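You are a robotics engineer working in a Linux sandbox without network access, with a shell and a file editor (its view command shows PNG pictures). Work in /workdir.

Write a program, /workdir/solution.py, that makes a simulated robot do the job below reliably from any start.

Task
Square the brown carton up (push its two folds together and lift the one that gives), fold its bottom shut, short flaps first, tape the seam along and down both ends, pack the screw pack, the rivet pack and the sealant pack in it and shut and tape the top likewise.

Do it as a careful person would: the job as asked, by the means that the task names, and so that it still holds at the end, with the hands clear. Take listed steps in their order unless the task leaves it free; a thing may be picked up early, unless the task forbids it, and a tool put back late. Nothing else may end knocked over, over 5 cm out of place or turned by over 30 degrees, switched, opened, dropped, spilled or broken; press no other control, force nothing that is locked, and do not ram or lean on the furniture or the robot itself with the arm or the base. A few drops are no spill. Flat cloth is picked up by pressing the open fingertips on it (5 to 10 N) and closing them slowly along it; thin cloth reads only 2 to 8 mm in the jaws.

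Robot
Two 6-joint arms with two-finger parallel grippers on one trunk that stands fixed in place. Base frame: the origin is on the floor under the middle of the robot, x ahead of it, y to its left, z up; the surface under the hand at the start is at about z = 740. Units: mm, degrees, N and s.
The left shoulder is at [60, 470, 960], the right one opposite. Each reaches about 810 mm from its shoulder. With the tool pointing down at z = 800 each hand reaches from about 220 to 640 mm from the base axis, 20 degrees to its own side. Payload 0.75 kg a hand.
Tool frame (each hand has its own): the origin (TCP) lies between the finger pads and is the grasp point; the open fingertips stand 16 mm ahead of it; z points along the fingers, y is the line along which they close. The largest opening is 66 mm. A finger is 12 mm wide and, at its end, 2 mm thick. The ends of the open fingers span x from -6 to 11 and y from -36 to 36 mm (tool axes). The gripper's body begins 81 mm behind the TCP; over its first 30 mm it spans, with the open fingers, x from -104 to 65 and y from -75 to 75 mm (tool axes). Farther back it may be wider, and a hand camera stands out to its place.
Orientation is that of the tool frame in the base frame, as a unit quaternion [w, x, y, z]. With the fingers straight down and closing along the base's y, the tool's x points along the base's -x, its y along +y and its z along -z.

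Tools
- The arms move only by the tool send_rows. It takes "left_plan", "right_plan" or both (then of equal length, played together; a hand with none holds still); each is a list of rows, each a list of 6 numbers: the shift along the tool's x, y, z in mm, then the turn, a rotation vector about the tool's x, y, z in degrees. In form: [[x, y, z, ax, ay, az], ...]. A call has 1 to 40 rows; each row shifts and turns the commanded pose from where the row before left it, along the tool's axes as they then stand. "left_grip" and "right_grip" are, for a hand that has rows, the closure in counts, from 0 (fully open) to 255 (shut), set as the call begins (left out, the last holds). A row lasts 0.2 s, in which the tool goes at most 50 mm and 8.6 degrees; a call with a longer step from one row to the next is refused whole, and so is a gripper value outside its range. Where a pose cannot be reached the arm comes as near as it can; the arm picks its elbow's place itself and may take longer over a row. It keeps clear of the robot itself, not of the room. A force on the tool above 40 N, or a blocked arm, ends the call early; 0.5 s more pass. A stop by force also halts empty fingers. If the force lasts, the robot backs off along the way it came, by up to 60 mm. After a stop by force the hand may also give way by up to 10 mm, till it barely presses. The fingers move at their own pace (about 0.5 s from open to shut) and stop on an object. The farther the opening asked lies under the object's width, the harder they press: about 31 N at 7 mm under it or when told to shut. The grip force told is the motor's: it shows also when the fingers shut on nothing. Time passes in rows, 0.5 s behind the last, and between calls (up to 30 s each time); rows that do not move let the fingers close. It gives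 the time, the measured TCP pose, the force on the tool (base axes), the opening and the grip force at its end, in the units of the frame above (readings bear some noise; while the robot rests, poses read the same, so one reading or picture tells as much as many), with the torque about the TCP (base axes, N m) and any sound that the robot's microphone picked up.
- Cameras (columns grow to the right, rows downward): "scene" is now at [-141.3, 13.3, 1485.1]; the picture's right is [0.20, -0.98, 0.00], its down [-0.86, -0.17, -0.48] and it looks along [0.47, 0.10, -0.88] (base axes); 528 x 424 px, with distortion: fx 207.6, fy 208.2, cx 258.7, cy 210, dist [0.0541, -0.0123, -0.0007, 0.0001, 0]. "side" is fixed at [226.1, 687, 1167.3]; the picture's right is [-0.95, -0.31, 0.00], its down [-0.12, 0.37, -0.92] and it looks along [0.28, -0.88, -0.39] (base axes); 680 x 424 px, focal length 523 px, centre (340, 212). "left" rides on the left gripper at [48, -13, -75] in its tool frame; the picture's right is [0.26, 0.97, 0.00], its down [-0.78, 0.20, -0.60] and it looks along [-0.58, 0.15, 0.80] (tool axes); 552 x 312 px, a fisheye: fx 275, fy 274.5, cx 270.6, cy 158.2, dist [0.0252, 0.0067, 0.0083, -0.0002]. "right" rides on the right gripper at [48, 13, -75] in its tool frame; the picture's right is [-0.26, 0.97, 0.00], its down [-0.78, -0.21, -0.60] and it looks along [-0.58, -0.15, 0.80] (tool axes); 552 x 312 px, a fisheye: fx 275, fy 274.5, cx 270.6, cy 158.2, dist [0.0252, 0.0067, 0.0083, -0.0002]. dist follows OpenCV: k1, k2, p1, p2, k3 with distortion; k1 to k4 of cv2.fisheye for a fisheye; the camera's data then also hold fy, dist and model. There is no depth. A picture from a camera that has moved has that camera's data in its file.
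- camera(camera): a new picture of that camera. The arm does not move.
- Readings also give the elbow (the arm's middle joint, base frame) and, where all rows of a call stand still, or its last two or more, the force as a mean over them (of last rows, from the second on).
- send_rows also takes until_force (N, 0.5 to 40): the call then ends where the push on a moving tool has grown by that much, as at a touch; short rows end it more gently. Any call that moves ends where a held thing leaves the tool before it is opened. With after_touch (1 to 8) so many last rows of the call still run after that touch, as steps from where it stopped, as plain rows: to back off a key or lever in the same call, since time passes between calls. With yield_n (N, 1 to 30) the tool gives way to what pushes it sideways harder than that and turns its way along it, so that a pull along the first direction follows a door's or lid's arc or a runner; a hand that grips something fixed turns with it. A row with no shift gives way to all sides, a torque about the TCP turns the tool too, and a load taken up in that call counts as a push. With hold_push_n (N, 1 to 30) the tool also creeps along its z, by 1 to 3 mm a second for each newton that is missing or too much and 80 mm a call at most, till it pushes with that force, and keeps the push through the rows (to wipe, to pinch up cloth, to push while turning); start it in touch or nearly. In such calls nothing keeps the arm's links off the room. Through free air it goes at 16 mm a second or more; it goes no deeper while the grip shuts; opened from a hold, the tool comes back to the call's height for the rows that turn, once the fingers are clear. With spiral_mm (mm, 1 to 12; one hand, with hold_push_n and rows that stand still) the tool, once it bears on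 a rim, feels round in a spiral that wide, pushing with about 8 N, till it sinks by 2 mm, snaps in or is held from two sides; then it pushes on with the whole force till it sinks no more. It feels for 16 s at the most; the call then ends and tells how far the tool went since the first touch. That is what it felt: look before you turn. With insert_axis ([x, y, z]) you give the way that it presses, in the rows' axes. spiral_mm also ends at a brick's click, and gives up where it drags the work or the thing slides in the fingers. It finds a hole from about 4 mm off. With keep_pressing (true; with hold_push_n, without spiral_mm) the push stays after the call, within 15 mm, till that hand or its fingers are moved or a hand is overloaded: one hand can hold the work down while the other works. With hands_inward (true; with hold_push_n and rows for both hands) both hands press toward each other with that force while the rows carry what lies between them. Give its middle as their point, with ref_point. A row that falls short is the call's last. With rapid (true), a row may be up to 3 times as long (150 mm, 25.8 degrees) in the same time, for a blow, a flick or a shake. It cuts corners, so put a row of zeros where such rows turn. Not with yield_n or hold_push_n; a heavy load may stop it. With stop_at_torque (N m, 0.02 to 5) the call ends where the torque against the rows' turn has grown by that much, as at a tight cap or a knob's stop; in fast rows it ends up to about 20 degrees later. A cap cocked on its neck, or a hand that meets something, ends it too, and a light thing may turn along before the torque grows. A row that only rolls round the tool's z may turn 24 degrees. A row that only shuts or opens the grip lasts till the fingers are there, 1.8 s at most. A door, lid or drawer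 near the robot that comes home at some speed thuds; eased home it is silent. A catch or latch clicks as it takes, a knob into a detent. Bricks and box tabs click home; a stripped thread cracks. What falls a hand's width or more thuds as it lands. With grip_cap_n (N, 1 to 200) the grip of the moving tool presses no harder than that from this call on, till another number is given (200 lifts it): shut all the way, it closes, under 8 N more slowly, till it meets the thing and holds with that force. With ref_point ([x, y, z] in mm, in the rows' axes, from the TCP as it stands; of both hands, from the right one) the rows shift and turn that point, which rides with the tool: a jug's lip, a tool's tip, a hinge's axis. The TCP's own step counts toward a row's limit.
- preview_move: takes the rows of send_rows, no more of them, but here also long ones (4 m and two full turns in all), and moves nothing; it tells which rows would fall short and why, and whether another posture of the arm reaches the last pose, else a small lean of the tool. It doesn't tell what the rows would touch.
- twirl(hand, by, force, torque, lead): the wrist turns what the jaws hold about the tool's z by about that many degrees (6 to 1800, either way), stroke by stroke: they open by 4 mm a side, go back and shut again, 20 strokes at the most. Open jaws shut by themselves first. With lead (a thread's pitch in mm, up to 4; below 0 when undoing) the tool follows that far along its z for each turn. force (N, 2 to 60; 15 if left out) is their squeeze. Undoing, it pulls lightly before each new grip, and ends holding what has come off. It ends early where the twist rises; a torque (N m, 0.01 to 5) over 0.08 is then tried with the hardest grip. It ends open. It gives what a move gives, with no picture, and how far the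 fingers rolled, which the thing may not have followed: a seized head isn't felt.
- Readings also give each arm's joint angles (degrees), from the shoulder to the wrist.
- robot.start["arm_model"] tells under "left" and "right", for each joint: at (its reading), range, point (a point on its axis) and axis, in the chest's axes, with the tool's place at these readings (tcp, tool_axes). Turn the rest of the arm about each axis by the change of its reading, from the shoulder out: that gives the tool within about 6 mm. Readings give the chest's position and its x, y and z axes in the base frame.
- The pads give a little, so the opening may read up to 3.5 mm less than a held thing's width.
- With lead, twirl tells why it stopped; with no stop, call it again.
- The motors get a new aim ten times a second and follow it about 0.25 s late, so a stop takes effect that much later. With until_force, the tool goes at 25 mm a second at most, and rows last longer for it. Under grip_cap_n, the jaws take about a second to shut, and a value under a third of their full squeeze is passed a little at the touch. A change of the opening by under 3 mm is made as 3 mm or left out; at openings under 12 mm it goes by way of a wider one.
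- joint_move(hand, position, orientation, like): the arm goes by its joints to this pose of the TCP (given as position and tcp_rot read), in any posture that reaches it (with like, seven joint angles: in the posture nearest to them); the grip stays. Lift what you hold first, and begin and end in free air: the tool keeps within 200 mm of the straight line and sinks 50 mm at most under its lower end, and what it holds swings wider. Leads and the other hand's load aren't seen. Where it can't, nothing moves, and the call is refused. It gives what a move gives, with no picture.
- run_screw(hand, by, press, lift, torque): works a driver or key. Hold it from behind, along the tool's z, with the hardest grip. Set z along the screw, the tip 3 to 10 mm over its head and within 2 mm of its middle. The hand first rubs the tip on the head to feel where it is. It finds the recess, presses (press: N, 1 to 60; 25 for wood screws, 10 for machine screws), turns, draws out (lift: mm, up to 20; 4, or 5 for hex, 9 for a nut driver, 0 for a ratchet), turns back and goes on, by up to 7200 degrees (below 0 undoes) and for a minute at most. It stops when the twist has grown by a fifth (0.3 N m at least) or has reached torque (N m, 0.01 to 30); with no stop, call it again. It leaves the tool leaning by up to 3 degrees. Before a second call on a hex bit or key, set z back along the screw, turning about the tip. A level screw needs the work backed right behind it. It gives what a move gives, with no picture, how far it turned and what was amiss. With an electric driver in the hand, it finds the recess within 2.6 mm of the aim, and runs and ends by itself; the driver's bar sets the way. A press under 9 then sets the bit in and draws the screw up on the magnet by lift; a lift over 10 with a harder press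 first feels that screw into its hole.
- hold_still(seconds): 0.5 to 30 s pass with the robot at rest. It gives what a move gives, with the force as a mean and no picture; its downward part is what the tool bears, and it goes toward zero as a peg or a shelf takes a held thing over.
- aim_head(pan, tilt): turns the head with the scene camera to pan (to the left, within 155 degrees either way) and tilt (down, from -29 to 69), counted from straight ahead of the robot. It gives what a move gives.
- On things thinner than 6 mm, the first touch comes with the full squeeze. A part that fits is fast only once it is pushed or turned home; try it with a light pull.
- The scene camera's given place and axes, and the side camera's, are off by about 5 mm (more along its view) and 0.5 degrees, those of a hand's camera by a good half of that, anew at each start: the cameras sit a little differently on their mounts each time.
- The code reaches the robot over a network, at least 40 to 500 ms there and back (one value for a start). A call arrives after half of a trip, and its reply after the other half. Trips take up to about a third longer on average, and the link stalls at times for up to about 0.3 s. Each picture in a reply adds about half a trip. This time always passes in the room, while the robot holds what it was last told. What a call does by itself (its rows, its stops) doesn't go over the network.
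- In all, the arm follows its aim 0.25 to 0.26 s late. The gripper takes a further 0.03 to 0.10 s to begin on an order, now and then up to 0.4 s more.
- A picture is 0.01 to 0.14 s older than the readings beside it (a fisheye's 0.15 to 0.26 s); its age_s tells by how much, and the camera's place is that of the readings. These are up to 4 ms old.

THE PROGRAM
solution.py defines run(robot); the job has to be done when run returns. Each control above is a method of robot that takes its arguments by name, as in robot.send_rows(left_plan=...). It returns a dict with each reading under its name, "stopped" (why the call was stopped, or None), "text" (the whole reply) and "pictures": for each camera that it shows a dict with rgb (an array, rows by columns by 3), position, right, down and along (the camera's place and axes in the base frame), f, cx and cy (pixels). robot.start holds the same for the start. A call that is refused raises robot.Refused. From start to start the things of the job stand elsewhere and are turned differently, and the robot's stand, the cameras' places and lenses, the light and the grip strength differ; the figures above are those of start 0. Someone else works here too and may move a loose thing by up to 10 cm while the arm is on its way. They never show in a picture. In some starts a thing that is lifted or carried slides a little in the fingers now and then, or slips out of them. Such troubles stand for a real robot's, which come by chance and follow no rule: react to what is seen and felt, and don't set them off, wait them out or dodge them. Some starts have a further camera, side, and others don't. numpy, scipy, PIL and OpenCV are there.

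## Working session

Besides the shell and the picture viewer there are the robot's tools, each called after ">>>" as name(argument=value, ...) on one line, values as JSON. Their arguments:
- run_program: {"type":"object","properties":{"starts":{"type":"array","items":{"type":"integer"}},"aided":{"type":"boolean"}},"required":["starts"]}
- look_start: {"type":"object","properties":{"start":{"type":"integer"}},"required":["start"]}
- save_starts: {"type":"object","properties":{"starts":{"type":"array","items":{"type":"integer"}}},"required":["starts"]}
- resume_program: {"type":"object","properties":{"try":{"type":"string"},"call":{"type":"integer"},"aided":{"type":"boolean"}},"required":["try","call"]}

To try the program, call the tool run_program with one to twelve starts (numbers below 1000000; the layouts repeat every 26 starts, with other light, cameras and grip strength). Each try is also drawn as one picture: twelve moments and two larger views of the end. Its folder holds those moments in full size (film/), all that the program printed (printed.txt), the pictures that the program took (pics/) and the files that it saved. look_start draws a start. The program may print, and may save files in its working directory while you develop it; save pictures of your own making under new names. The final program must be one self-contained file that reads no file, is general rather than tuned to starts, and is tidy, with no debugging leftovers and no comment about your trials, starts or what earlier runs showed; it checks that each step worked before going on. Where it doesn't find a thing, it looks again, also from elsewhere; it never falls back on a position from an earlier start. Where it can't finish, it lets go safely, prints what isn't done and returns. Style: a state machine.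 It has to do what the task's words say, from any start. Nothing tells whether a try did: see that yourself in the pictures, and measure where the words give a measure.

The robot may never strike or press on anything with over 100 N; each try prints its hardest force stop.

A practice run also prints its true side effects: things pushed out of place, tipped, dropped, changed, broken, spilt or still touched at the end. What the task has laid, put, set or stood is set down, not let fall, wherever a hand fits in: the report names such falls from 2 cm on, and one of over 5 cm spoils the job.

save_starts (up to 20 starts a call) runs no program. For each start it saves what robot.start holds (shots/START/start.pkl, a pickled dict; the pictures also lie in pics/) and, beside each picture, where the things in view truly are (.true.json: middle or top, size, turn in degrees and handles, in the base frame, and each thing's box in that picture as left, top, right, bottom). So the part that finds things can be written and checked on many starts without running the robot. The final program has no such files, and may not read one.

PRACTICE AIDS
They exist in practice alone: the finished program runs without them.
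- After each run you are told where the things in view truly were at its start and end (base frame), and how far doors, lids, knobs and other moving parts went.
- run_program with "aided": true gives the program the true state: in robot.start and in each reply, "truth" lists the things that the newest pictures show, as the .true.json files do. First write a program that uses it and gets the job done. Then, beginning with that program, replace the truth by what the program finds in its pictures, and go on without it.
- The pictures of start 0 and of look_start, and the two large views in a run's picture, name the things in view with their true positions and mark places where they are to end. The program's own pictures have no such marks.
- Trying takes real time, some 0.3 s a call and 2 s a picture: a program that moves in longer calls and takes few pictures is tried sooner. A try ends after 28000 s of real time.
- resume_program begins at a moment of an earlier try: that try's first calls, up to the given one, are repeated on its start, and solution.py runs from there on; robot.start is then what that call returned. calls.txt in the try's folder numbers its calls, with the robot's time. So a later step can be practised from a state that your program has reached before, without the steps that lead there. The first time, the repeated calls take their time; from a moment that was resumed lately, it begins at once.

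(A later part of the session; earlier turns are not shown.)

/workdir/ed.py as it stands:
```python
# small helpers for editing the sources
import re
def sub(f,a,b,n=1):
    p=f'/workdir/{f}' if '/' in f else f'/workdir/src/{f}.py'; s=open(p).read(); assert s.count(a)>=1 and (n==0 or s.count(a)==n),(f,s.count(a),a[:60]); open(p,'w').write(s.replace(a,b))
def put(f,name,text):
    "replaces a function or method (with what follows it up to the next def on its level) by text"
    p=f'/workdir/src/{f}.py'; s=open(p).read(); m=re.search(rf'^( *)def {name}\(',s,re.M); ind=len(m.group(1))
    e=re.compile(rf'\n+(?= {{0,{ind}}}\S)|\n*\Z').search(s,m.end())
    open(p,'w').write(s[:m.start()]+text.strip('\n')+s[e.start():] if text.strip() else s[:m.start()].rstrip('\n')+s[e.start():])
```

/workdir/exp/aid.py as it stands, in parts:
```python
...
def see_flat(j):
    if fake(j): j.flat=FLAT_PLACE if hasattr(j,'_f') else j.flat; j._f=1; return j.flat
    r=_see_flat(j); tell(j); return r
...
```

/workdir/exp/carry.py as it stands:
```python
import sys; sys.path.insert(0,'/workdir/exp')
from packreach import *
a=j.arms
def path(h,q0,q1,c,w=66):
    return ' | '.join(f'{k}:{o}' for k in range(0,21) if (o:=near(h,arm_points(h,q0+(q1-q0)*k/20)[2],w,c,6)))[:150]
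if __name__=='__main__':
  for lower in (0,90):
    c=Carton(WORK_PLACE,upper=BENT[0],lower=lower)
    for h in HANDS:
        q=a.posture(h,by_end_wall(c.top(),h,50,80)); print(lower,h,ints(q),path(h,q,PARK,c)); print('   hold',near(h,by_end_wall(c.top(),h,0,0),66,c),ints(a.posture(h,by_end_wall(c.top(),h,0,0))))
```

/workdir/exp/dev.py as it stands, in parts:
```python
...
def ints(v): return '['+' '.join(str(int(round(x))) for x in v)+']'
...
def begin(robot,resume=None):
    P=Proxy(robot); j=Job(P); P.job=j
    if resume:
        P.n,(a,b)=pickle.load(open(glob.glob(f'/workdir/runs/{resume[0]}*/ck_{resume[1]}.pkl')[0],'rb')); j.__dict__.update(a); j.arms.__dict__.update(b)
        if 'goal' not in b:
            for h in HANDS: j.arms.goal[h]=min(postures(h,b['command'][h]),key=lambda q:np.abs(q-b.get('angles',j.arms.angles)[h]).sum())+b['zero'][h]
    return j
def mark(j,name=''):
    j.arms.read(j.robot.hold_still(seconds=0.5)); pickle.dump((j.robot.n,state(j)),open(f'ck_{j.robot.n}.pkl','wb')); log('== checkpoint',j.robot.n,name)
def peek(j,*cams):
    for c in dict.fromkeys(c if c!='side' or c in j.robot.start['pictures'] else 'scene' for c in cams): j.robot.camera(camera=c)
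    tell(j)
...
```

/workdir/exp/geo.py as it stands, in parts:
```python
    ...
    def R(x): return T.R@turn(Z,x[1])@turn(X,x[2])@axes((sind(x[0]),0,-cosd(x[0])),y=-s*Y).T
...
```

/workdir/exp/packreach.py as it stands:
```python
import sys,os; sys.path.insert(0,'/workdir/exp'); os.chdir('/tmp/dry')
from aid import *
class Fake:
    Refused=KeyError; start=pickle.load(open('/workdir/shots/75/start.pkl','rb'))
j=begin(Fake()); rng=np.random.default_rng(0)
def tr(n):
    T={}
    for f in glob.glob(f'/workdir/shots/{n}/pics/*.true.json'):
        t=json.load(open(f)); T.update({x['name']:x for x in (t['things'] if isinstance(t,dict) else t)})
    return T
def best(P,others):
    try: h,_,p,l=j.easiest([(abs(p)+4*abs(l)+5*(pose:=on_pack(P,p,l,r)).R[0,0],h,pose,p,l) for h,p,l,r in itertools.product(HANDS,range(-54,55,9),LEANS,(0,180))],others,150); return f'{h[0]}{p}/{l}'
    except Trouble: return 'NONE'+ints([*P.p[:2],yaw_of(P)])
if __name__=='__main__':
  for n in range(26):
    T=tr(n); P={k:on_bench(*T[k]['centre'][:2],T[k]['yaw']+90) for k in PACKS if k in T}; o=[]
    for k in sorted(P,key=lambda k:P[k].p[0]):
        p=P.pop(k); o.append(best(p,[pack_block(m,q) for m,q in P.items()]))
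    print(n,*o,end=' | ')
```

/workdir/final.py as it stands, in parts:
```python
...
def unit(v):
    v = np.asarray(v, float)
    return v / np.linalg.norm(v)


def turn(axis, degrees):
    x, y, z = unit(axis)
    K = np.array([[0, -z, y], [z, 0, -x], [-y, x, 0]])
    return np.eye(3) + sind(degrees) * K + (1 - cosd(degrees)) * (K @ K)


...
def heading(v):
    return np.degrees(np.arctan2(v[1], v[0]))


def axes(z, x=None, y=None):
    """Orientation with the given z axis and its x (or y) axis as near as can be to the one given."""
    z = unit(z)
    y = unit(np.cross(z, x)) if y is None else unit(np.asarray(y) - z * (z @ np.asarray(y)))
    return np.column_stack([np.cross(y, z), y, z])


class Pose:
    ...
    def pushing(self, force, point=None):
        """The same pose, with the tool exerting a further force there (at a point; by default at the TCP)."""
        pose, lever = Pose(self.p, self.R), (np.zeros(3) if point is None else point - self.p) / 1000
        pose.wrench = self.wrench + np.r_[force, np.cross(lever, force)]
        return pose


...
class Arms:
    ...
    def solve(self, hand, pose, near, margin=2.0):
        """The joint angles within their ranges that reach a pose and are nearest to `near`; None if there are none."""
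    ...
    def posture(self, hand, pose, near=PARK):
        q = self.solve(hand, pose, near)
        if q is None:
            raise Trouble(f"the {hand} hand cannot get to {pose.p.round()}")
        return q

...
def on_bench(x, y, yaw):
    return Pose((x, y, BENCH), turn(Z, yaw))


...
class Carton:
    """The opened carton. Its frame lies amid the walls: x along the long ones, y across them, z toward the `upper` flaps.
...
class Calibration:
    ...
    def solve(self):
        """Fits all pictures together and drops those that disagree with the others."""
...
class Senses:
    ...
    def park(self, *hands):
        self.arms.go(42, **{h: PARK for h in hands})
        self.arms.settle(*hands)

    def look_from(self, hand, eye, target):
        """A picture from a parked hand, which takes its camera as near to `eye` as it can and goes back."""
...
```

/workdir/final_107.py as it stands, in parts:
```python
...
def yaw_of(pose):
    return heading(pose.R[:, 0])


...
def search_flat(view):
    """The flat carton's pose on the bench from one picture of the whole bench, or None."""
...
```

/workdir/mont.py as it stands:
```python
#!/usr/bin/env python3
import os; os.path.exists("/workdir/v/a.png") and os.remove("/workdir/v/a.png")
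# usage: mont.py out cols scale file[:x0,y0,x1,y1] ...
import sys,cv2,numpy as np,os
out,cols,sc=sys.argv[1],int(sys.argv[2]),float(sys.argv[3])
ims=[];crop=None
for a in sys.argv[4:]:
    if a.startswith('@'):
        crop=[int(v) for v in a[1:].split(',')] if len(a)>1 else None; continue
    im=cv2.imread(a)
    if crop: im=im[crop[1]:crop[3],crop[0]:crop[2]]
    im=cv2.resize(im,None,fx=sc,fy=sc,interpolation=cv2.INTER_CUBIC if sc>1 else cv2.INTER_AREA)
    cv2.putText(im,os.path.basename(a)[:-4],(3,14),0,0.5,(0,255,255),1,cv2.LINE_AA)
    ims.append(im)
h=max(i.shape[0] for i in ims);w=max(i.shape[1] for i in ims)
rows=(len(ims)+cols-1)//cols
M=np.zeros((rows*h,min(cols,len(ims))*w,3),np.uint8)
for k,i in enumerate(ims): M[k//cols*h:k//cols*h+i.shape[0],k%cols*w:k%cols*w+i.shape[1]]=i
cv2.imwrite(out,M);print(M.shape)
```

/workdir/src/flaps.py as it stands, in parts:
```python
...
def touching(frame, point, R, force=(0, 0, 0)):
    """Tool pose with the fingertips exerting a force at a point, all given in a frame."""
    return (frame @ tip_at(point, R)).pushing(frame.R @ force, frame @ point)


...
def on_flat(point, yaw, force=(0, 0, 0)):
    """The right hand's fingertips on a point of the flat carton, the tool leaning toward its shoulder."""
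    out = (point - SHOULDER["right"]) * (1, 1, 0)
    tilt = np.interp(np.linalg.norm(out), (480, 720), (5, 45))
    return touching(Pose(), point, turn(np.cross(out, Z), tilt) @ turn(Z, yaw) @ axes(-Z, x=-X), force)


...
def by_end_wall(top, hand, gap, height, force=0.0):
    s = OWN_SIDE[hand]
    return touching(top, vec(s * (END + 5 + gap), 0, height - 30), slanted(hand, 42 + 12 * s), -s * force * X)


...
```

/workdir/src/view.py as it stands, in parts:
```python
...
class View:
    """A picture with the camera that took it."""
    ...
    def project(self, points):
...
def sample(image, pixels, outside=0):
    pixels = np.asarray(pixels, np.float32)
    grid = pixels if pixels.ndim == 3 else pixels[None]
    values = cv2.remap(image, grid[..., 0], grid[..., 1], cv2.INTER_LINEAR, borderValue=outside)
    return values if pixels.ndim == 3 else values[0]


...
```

View /workdir/v/a.png

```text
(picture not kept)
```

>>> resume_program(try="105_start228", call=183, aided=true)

```text
start 228: the program ran to its end; ended at 477 s after 36 calls; force stops 0; side effects: parcel screws is still touched; parcel rivets is still touched; parcel sealant is still touched; picture: runs/110_start228/film.png
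truly, at the start (base frame, mm): brown carton middle [403.0, -225.0, 742.0], turned -104.0 degrees; screw pack middle [308.0, 17.0, 760.0], turned 162.0 degrees; brown carton inside top [359.0, -215.0, 828.0], turned -104.0 degrees; rivet pack middle [362.0, 123.0, 758.0], turned -94.0 degrees; sealant pack middle [499.0, 42.0, 757.0], turned 33.0 degrees; brown carton left wall middle [411.0, -191.0, 749.0], turned to 2.0 degrees (shut 90.0, open 0.0); brown carton back wall middle [362.0, -390.0, 752.0], turned to 178.0 degrees (shut 90.0, open 0.0); brown carton front top flap middle [494.0, -248.0, 742.0], turned to 0.0 degrees (shut 90.0, open 0.0); brown carton left top flap middle [498.0, -213.0, 749.0], turned to 0.0 degrees (shut 90.0, open 0.0); brown carton back top flap middle [453.0, -413.0, 752.0], turned to 0.0 degrees (shut 90.0, open 0.0); brown carton front bottom flap middle [311.0, -203.0, 742.0], turned to 0.0 degrees (shut 90.0, open 0.0); brown carton left bottom flap middle [324.0, -170.0, 749.0], turned to 0.0 degrees (shut 90.0, open 0.0); brown carton back bottom flap middle [271.0, -368.0, 752.0], turned to 0.0 degrees (shut 90.0, open 0.0); carton leaflet middle [704.0, -226.0, 873.0], turned -87.0 degrees; red tape gun middle [394.0, -617.0, 769.0], turned 12.0 degrees
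truly, at the end (base frame, mm): brown carton middle [314.0, -186.0, 876.0], turned -71.0 degrees; screw pack middle [68.0, -90.0, 853.0], turned 89.0 degrees; brown carton inside top [396.0, -157.0, 921.0], turned -71.0 degrees; rivet pack middle [71.0, -1.0, 851.0], turned -91.0 degrees; sealant pack middle [75.0, 88.0, 850.0], turned 89.0 degrees; brown carton right bottom flap middle [428.0, -242.0, 949.0], turned to 54.1 degrees (shut 90.0, open 0.0); brown carton front bottom flap middle [313.0, -186.0, 970.0], turned to -1.7 degrees (shut 90.0, open 0.0); brown carton right wall middle [438.0, -275.0, 876.0], turned to 87.3 degrees (shut 90.0, open 0.0); brown carton back bottom flap middle [482.0, -135.0, 970.0], turned to -1.3 degrees (shut 90.0, open 0.0); red tape gun middle [394.0, -617.0, 769.0], turned 12.0 degrees; brown carton right top flap middle [438.0, -275.0, 787.0], turned to 0.3 degrees (shut 90.0, open 0.0)
truly, parts that move: brown carton left wall turns from 90 (shut) to 0 (open) degrees: 2 at the start, 2 to 87.4 on the way, 87.3 at the end; brown carton back wall turns from 90 (shut) to 0 (open) degrees: 178 at the start, 92.6 to 178 on the way, 92.7 at the end; brown carton front top flap turns from 90 (shut) to 0 (open) degrees: 0 at the start, -0.7 to 2.1 on the way, -0.7 at the end; brown carton left top flap turns from 90 (shut) to 0 (open) degrees: 0 at the start, -0.2 to 0.4 on the way, 0.4 at the end; brown carton back top flap turns from 90 (shut) to 0 (open) degrees: 0 at the start, 0 to 5 on the way, 2.5 at the end; brown carton front bottom flap turns from 90 (shut) to 0 (open) degrees: 0 at the start, -1.7 to 0 on the way, -1.7 at the end; brown carton left bottom flap turns from 90 (shut) to 0 (open) degrees: 0 at the start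, 0 to 128.9 on the way, 75.1 at the end; brown carton back bottom flap turns from 90 (shut) to 0 (open) degrees: 0 at the start, -1.5 to 0 on the way, -1.3 at the end
```

```bash
cd /workdir; grep -a "^ *carton\|^--" runs/110*/log.txt | tr -s ' ' | cut -c1-100; ./mont.py v/b.png 2 1 runs/105_start240/p0{29,35,38,44}_right.png
```

```text
 carton [398 -165] y-71 c88 moved [0 0 0] fit 0.89 err [-1 12 0 1]
 carton [405 -132] y-95 c88 moved [-3 -50 -10] fit 0.95 err [-4 10 0 1]
--
 carton [405 -132] y-95 c88 moved [0 0 0] fit 0.94 err [-4 10 0 1]
 carton [404 -159] y-70 c88 moved [2 3 2] fit 0.93 err [1 11 0 1]
 carton [404 -159] y-70 c88 moved [0 0 0] fit 0.95 err [1 11 0 1]
 carton [377 -195] y-57 c88 moved [1 13 5] fit 0.84 err [5 11 0 1]
--
 carton [377 -195] y-57 c88 moved [0 0 0] fit 0.84 err [5 11 0 1]
 carton [405 -158] y-70 c88 moved [1 5 2] fit 0.95 err [0 11 1 1]
(624, 1104, 3)
```

View /workdir/v/b.png

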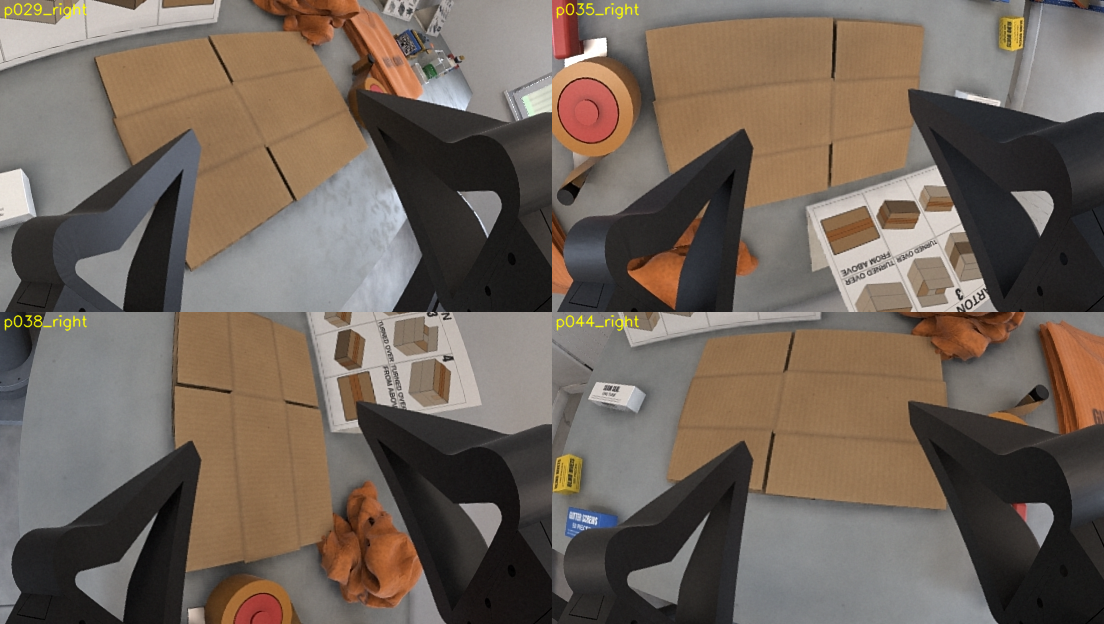

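```bash
cd /workdir && cat > exp/carry3.py <<'E'
import sys; sys.path.insert(0,'/workdir/exp')
from carry import *
for lower in (0,90):
  for p in((455,-130,-85),(432,-146,-91),(470,-116,-80),(340,-170,-72),(400,-230,-72),(400,-80,-72),(400,-158,-55),(374,-152,-101),(440,-200,-80)):
    c=Carton(on_bench(*p),upper=UP,lower=lower); o=[]
    for h in HANDS:
        q=a.solve(h,by_end_wall(c.top(),h,50,40),PARK)
        o.append('-' if q is None else ints(q)+' '+path(h,q,PARK,c)[:60])
    print(lower,p,*o)
E
python3 exp/carry3.py; grep -a "^#" runs/110*/log.txt | head -5 | cut -c1-170; cat > solution.py <<'E'
import sys; sys.path.insert(0,'/workdir/exp')
from aid import *
def slide(j,shift,step):
    arms=j.arms; flat=j.see_flat(); shift=flat.R@shift; shares=np.linspace(0,1,2)
    way=[flat@(75,0,14)+s*shift for s in shares]; yaws=heading(way[1]-SHOULDER['right'])+0*shares
    arms.go(42, grip=dict(right=SHUT), right=arms.posture("right", on_flat(way[0] + 55 * Z, yaws[0])))
    arms.go(8, right=[on_flat(way[0], yaws[0], -force * Z) for force in (0, 4, 8)])
    way = np.array(way) + np.clip(arms.at("right") @ FINGERTIP - way[0], -8, 8) * Z
    slide = [on_flat(b, yaw, 3 * unit(b - a) - 7 * Z) for a, b, yaw in zip(way, way[1:], yaws[1:])]
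    arms.go(step, right=[on_flat(way[0], yaws[0], -5 * Z), *slide, on_flat(way[-1], yaws[-1], -5 * Z), on_flat(way[-1] + 20 * Z, yaws[-1])])
    arms.go(42, right=[on_flat(way[-1] + 75 * Z, yaws[-1]), PARK])
def run(robot):
    j=begin(robot,('105_start240',108))
    def look(): j.look_from('right',vec(520,-520,960),vec(700,-560,740))
    look()
    for s in (vec(0,-60,0),vec(0,-60,0),vec(-100,0,0)): slide(j,s,10); look()
    j.see_flat()
E
```

```text
0 (455, -130, -85) [41 29 75 25 56 -55]  [-2 22 99 56 77 60] 
0 (432, -146, -91) [42 32 70 26 60 -59]  [-5 13 114 58 72 57] 
0 (470, -116, -80) [40 26 80 24 53 -50]  [1 30 86 54 82 64] 
0 (340, -170, -72) [63 16 96 7 39 -14]  [-5 17 108 48 86 49] 
0 (400, -230, -72) [60 31 71 8 49 -16]  [-12 28 90 45 95 50] 
0 (400, -80, -72) [48 9 106 19 39 -36]  [7 27 92 53 82 61] 
0 (400, -158, -55) [66 19 91 -8 41 16]  [2 44 60 45 106 58] 
0 (374, -152, -101) [43 32 69 28 64 -67]  [-7 -6 139 65 63 54] 
0 (440, -200, -80) [50 34 66 18 55 -37]  [-10 26 93 50 88 55] 
90 (455, -130, -85) [41 35 82 30 45 -62]  [-2 32 102 59 70 49] 
90 (432, -146, -91) [42 38 77 30 49 -66]  [-5 25 117 63 65 44] 
90 (470, -116, -80) [40 32 86 29 41 -58]  [1 39 89 56 75 54] 
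90 (340, -170, -72) [63 23 102 11 25 -18]  [-5 28 111 50 77 39] 
90 (400, -230, -72) [60 37 78 10 36 -19]  [-12 37 93 45 86 42] 
90 (400, -80, -72) [48 17 112 28 25 -47]  [7 36 95 55 75 51] 
90 (400, -158, -55) [66 26 98 -12 27 20]  [2 51 64 44 98 50] 
90 (374, -152, -101) [43 38 77 32 53 -74]  [-7 11 143 76 56 32] 
90 (440, -200, -80) [50 39 73 22 43 -43]  [-10 35 96 51 80 46] 
#185 t393 L[340 8 952] e[1 1 4] a0 F[-3 6 0] w66 R[462 -346 943] e[0 0 3] a1 F[1 0 2] w66
#186 t398 L[355 -40 935] e[0 1 -4] a1 F[-1 10 0] w66 R[446 -301 929] e[1 -2 -1] a1 F[5 -14 -3] w66
#187 t404 L[442 15 913] e[0 -1 5] a1 F[5 -6 3] w66 R[470 -284 903] e[1 2 2] a0 F[1 0 2] w66
#189 t406 L[437 54 982] e[-2 2 -7] a1 F[3 -3 -2] w66 R[472 -320 980] e[0 0 0] a1 F[0 0 -3] w66
#191 t411 L[372 471 1173] e[-2 1 -2] a0 F[3 0 3] w66 R[373 -470 1176] e[-1 0 1] a0 F[0 0 -3] w66
```

>>> resume_program(try="105_start240", call=108, aided=true)

```text
start 240: the program ran to its end; ended at 262 s after 32 calls; force stops 0; side effects: parcel screws is still touched; parcel rivets is still touched; parcel sealant is still touched; picture: runs/111_start240/film.png
truly, at the start (base frame, mm): screw pack middle [325.0, -59.0, 760.0], turned -176.0 degrees; brown carton inside top [520.0, -322.0, 829.0], turned -89.0 degrees; rivet pack middle [403.0, 58.0, 758.0], turned -75.0 degrees; sealant pack middle [571.0, -24.0, 757.0], turned 172.0 degrees; brown carton back bottom flap middle [474.0, -493.0, 752.0], turned to 0.0 degrees (shut 90.0, open 0.0); brown carton front bottom flap middle [471.0, -323.0, 742.0], turned to 0.1 degrees (shut 90.0, open 0.0); brown carton left bottom flap middle [474.0, -288.0, 749.0], turned to 0.0 degrees (shut 90.0, open 0.0); brown carton right bottom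 flap middle [479.0, -528.0, 745.0], turned to -0.0 degrees (shut 90.0, open 0.0); brown carton back wall middle [568.0, -491.0, 752.0], turned to 178.0 degrees (shut 90.0, open 0.0); brown carton left wall middle [564.0, -286.0, 749.0], turned to 2.0 degrees (shut 90.0, open 0.0); red tape gun middle [470.0, -688.0, 769.0], turned -5.0 degrees; brown carton back top flap middle [662.0, -489.0, 752.0], turned to -0.0 degrees (shut 90.0, open 0.0); brown carton front top flap middle [659.0, -319.0, 742.0], turned to 0.0 degrees (shut 90.0, open 0.0); brown carton left top flap middle [654.0, -284.0, 749.0], turned to 0.0 degrees (shut 90.0, open 0.0)
truly, at the end (base frame, mm): screw pack middle [74.0, -89.0, 853.0], turned -90.0 degrees; brown carton inside top [384.0, -252.0, 828.0], turned -82.0 degrees; rivet pack middle [79.0, 2.0, 851.0], turned -91.0 degrees; sealant pack middle [76.0, 91.0, 850.0], turned 90.0 degrees; brown carton back bottom flap middle [359.0, -427.0, 752.0], turned to 0.0 degrees (shut 90.0, open 0.0); brown carton right bottom flap middle [368.0, -461.0, 745.0], turned to -0.0 degrees (shut 90.0, open 0.0); brown carton back wall middle [452.0, -414.0, 752.0], turned to 178.0 degrees (shut 90.0, open 0.0)
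truly, parts that move: brown carton back bottom flap turns from 90 (shut) to 0 (open) degrees: 0 at the start, 0 to 0 on the way, 0 at the end; brown carton front bottom flap turns from 90 (shut) to 0 (open) degrees: 0.1 at the start, 0 to 0.1 on the way, 0 at the end; brown carton left bottom flap turns from 90 (shut) to 0 (open) degrees: 0 at the start, 0 to 0 on the way, 0 at the end; brown carton right bottom flap turns from 90 (shut) to 0 (open) degrees: -0 at the start, -0 to -0 on the way, -0 at the end; brown carton back wall turns from 90 (shut) to 0 (open) degrees: 178 at the start, 178 to 178 on the way, 178 at the end; brown carton left wall turns from 90 (shut) to 0 (open) degrees: 2 at the start, 2 to 2 on the way, 2 at the end; brown carton back top flap turns from 90 (shut) to 0 (open) degrees: -0 at the start, -0.2 to -0 on the way, -0.2 at the end; brown carton front top flap turns from 90 (shut) to 0 (open) degrees: 0 at the start, 0 to 0 on the way, 0 at the end
```

```bash
cd /workdir; grep -a -o "\[carton[^]]*\]" runs/111*/log.txt; ./mont.py v/b.png 2 1 runs/111*/p*_right.png
```

```text
(624, 1104, 3)
```

View /workdir/v/b.png

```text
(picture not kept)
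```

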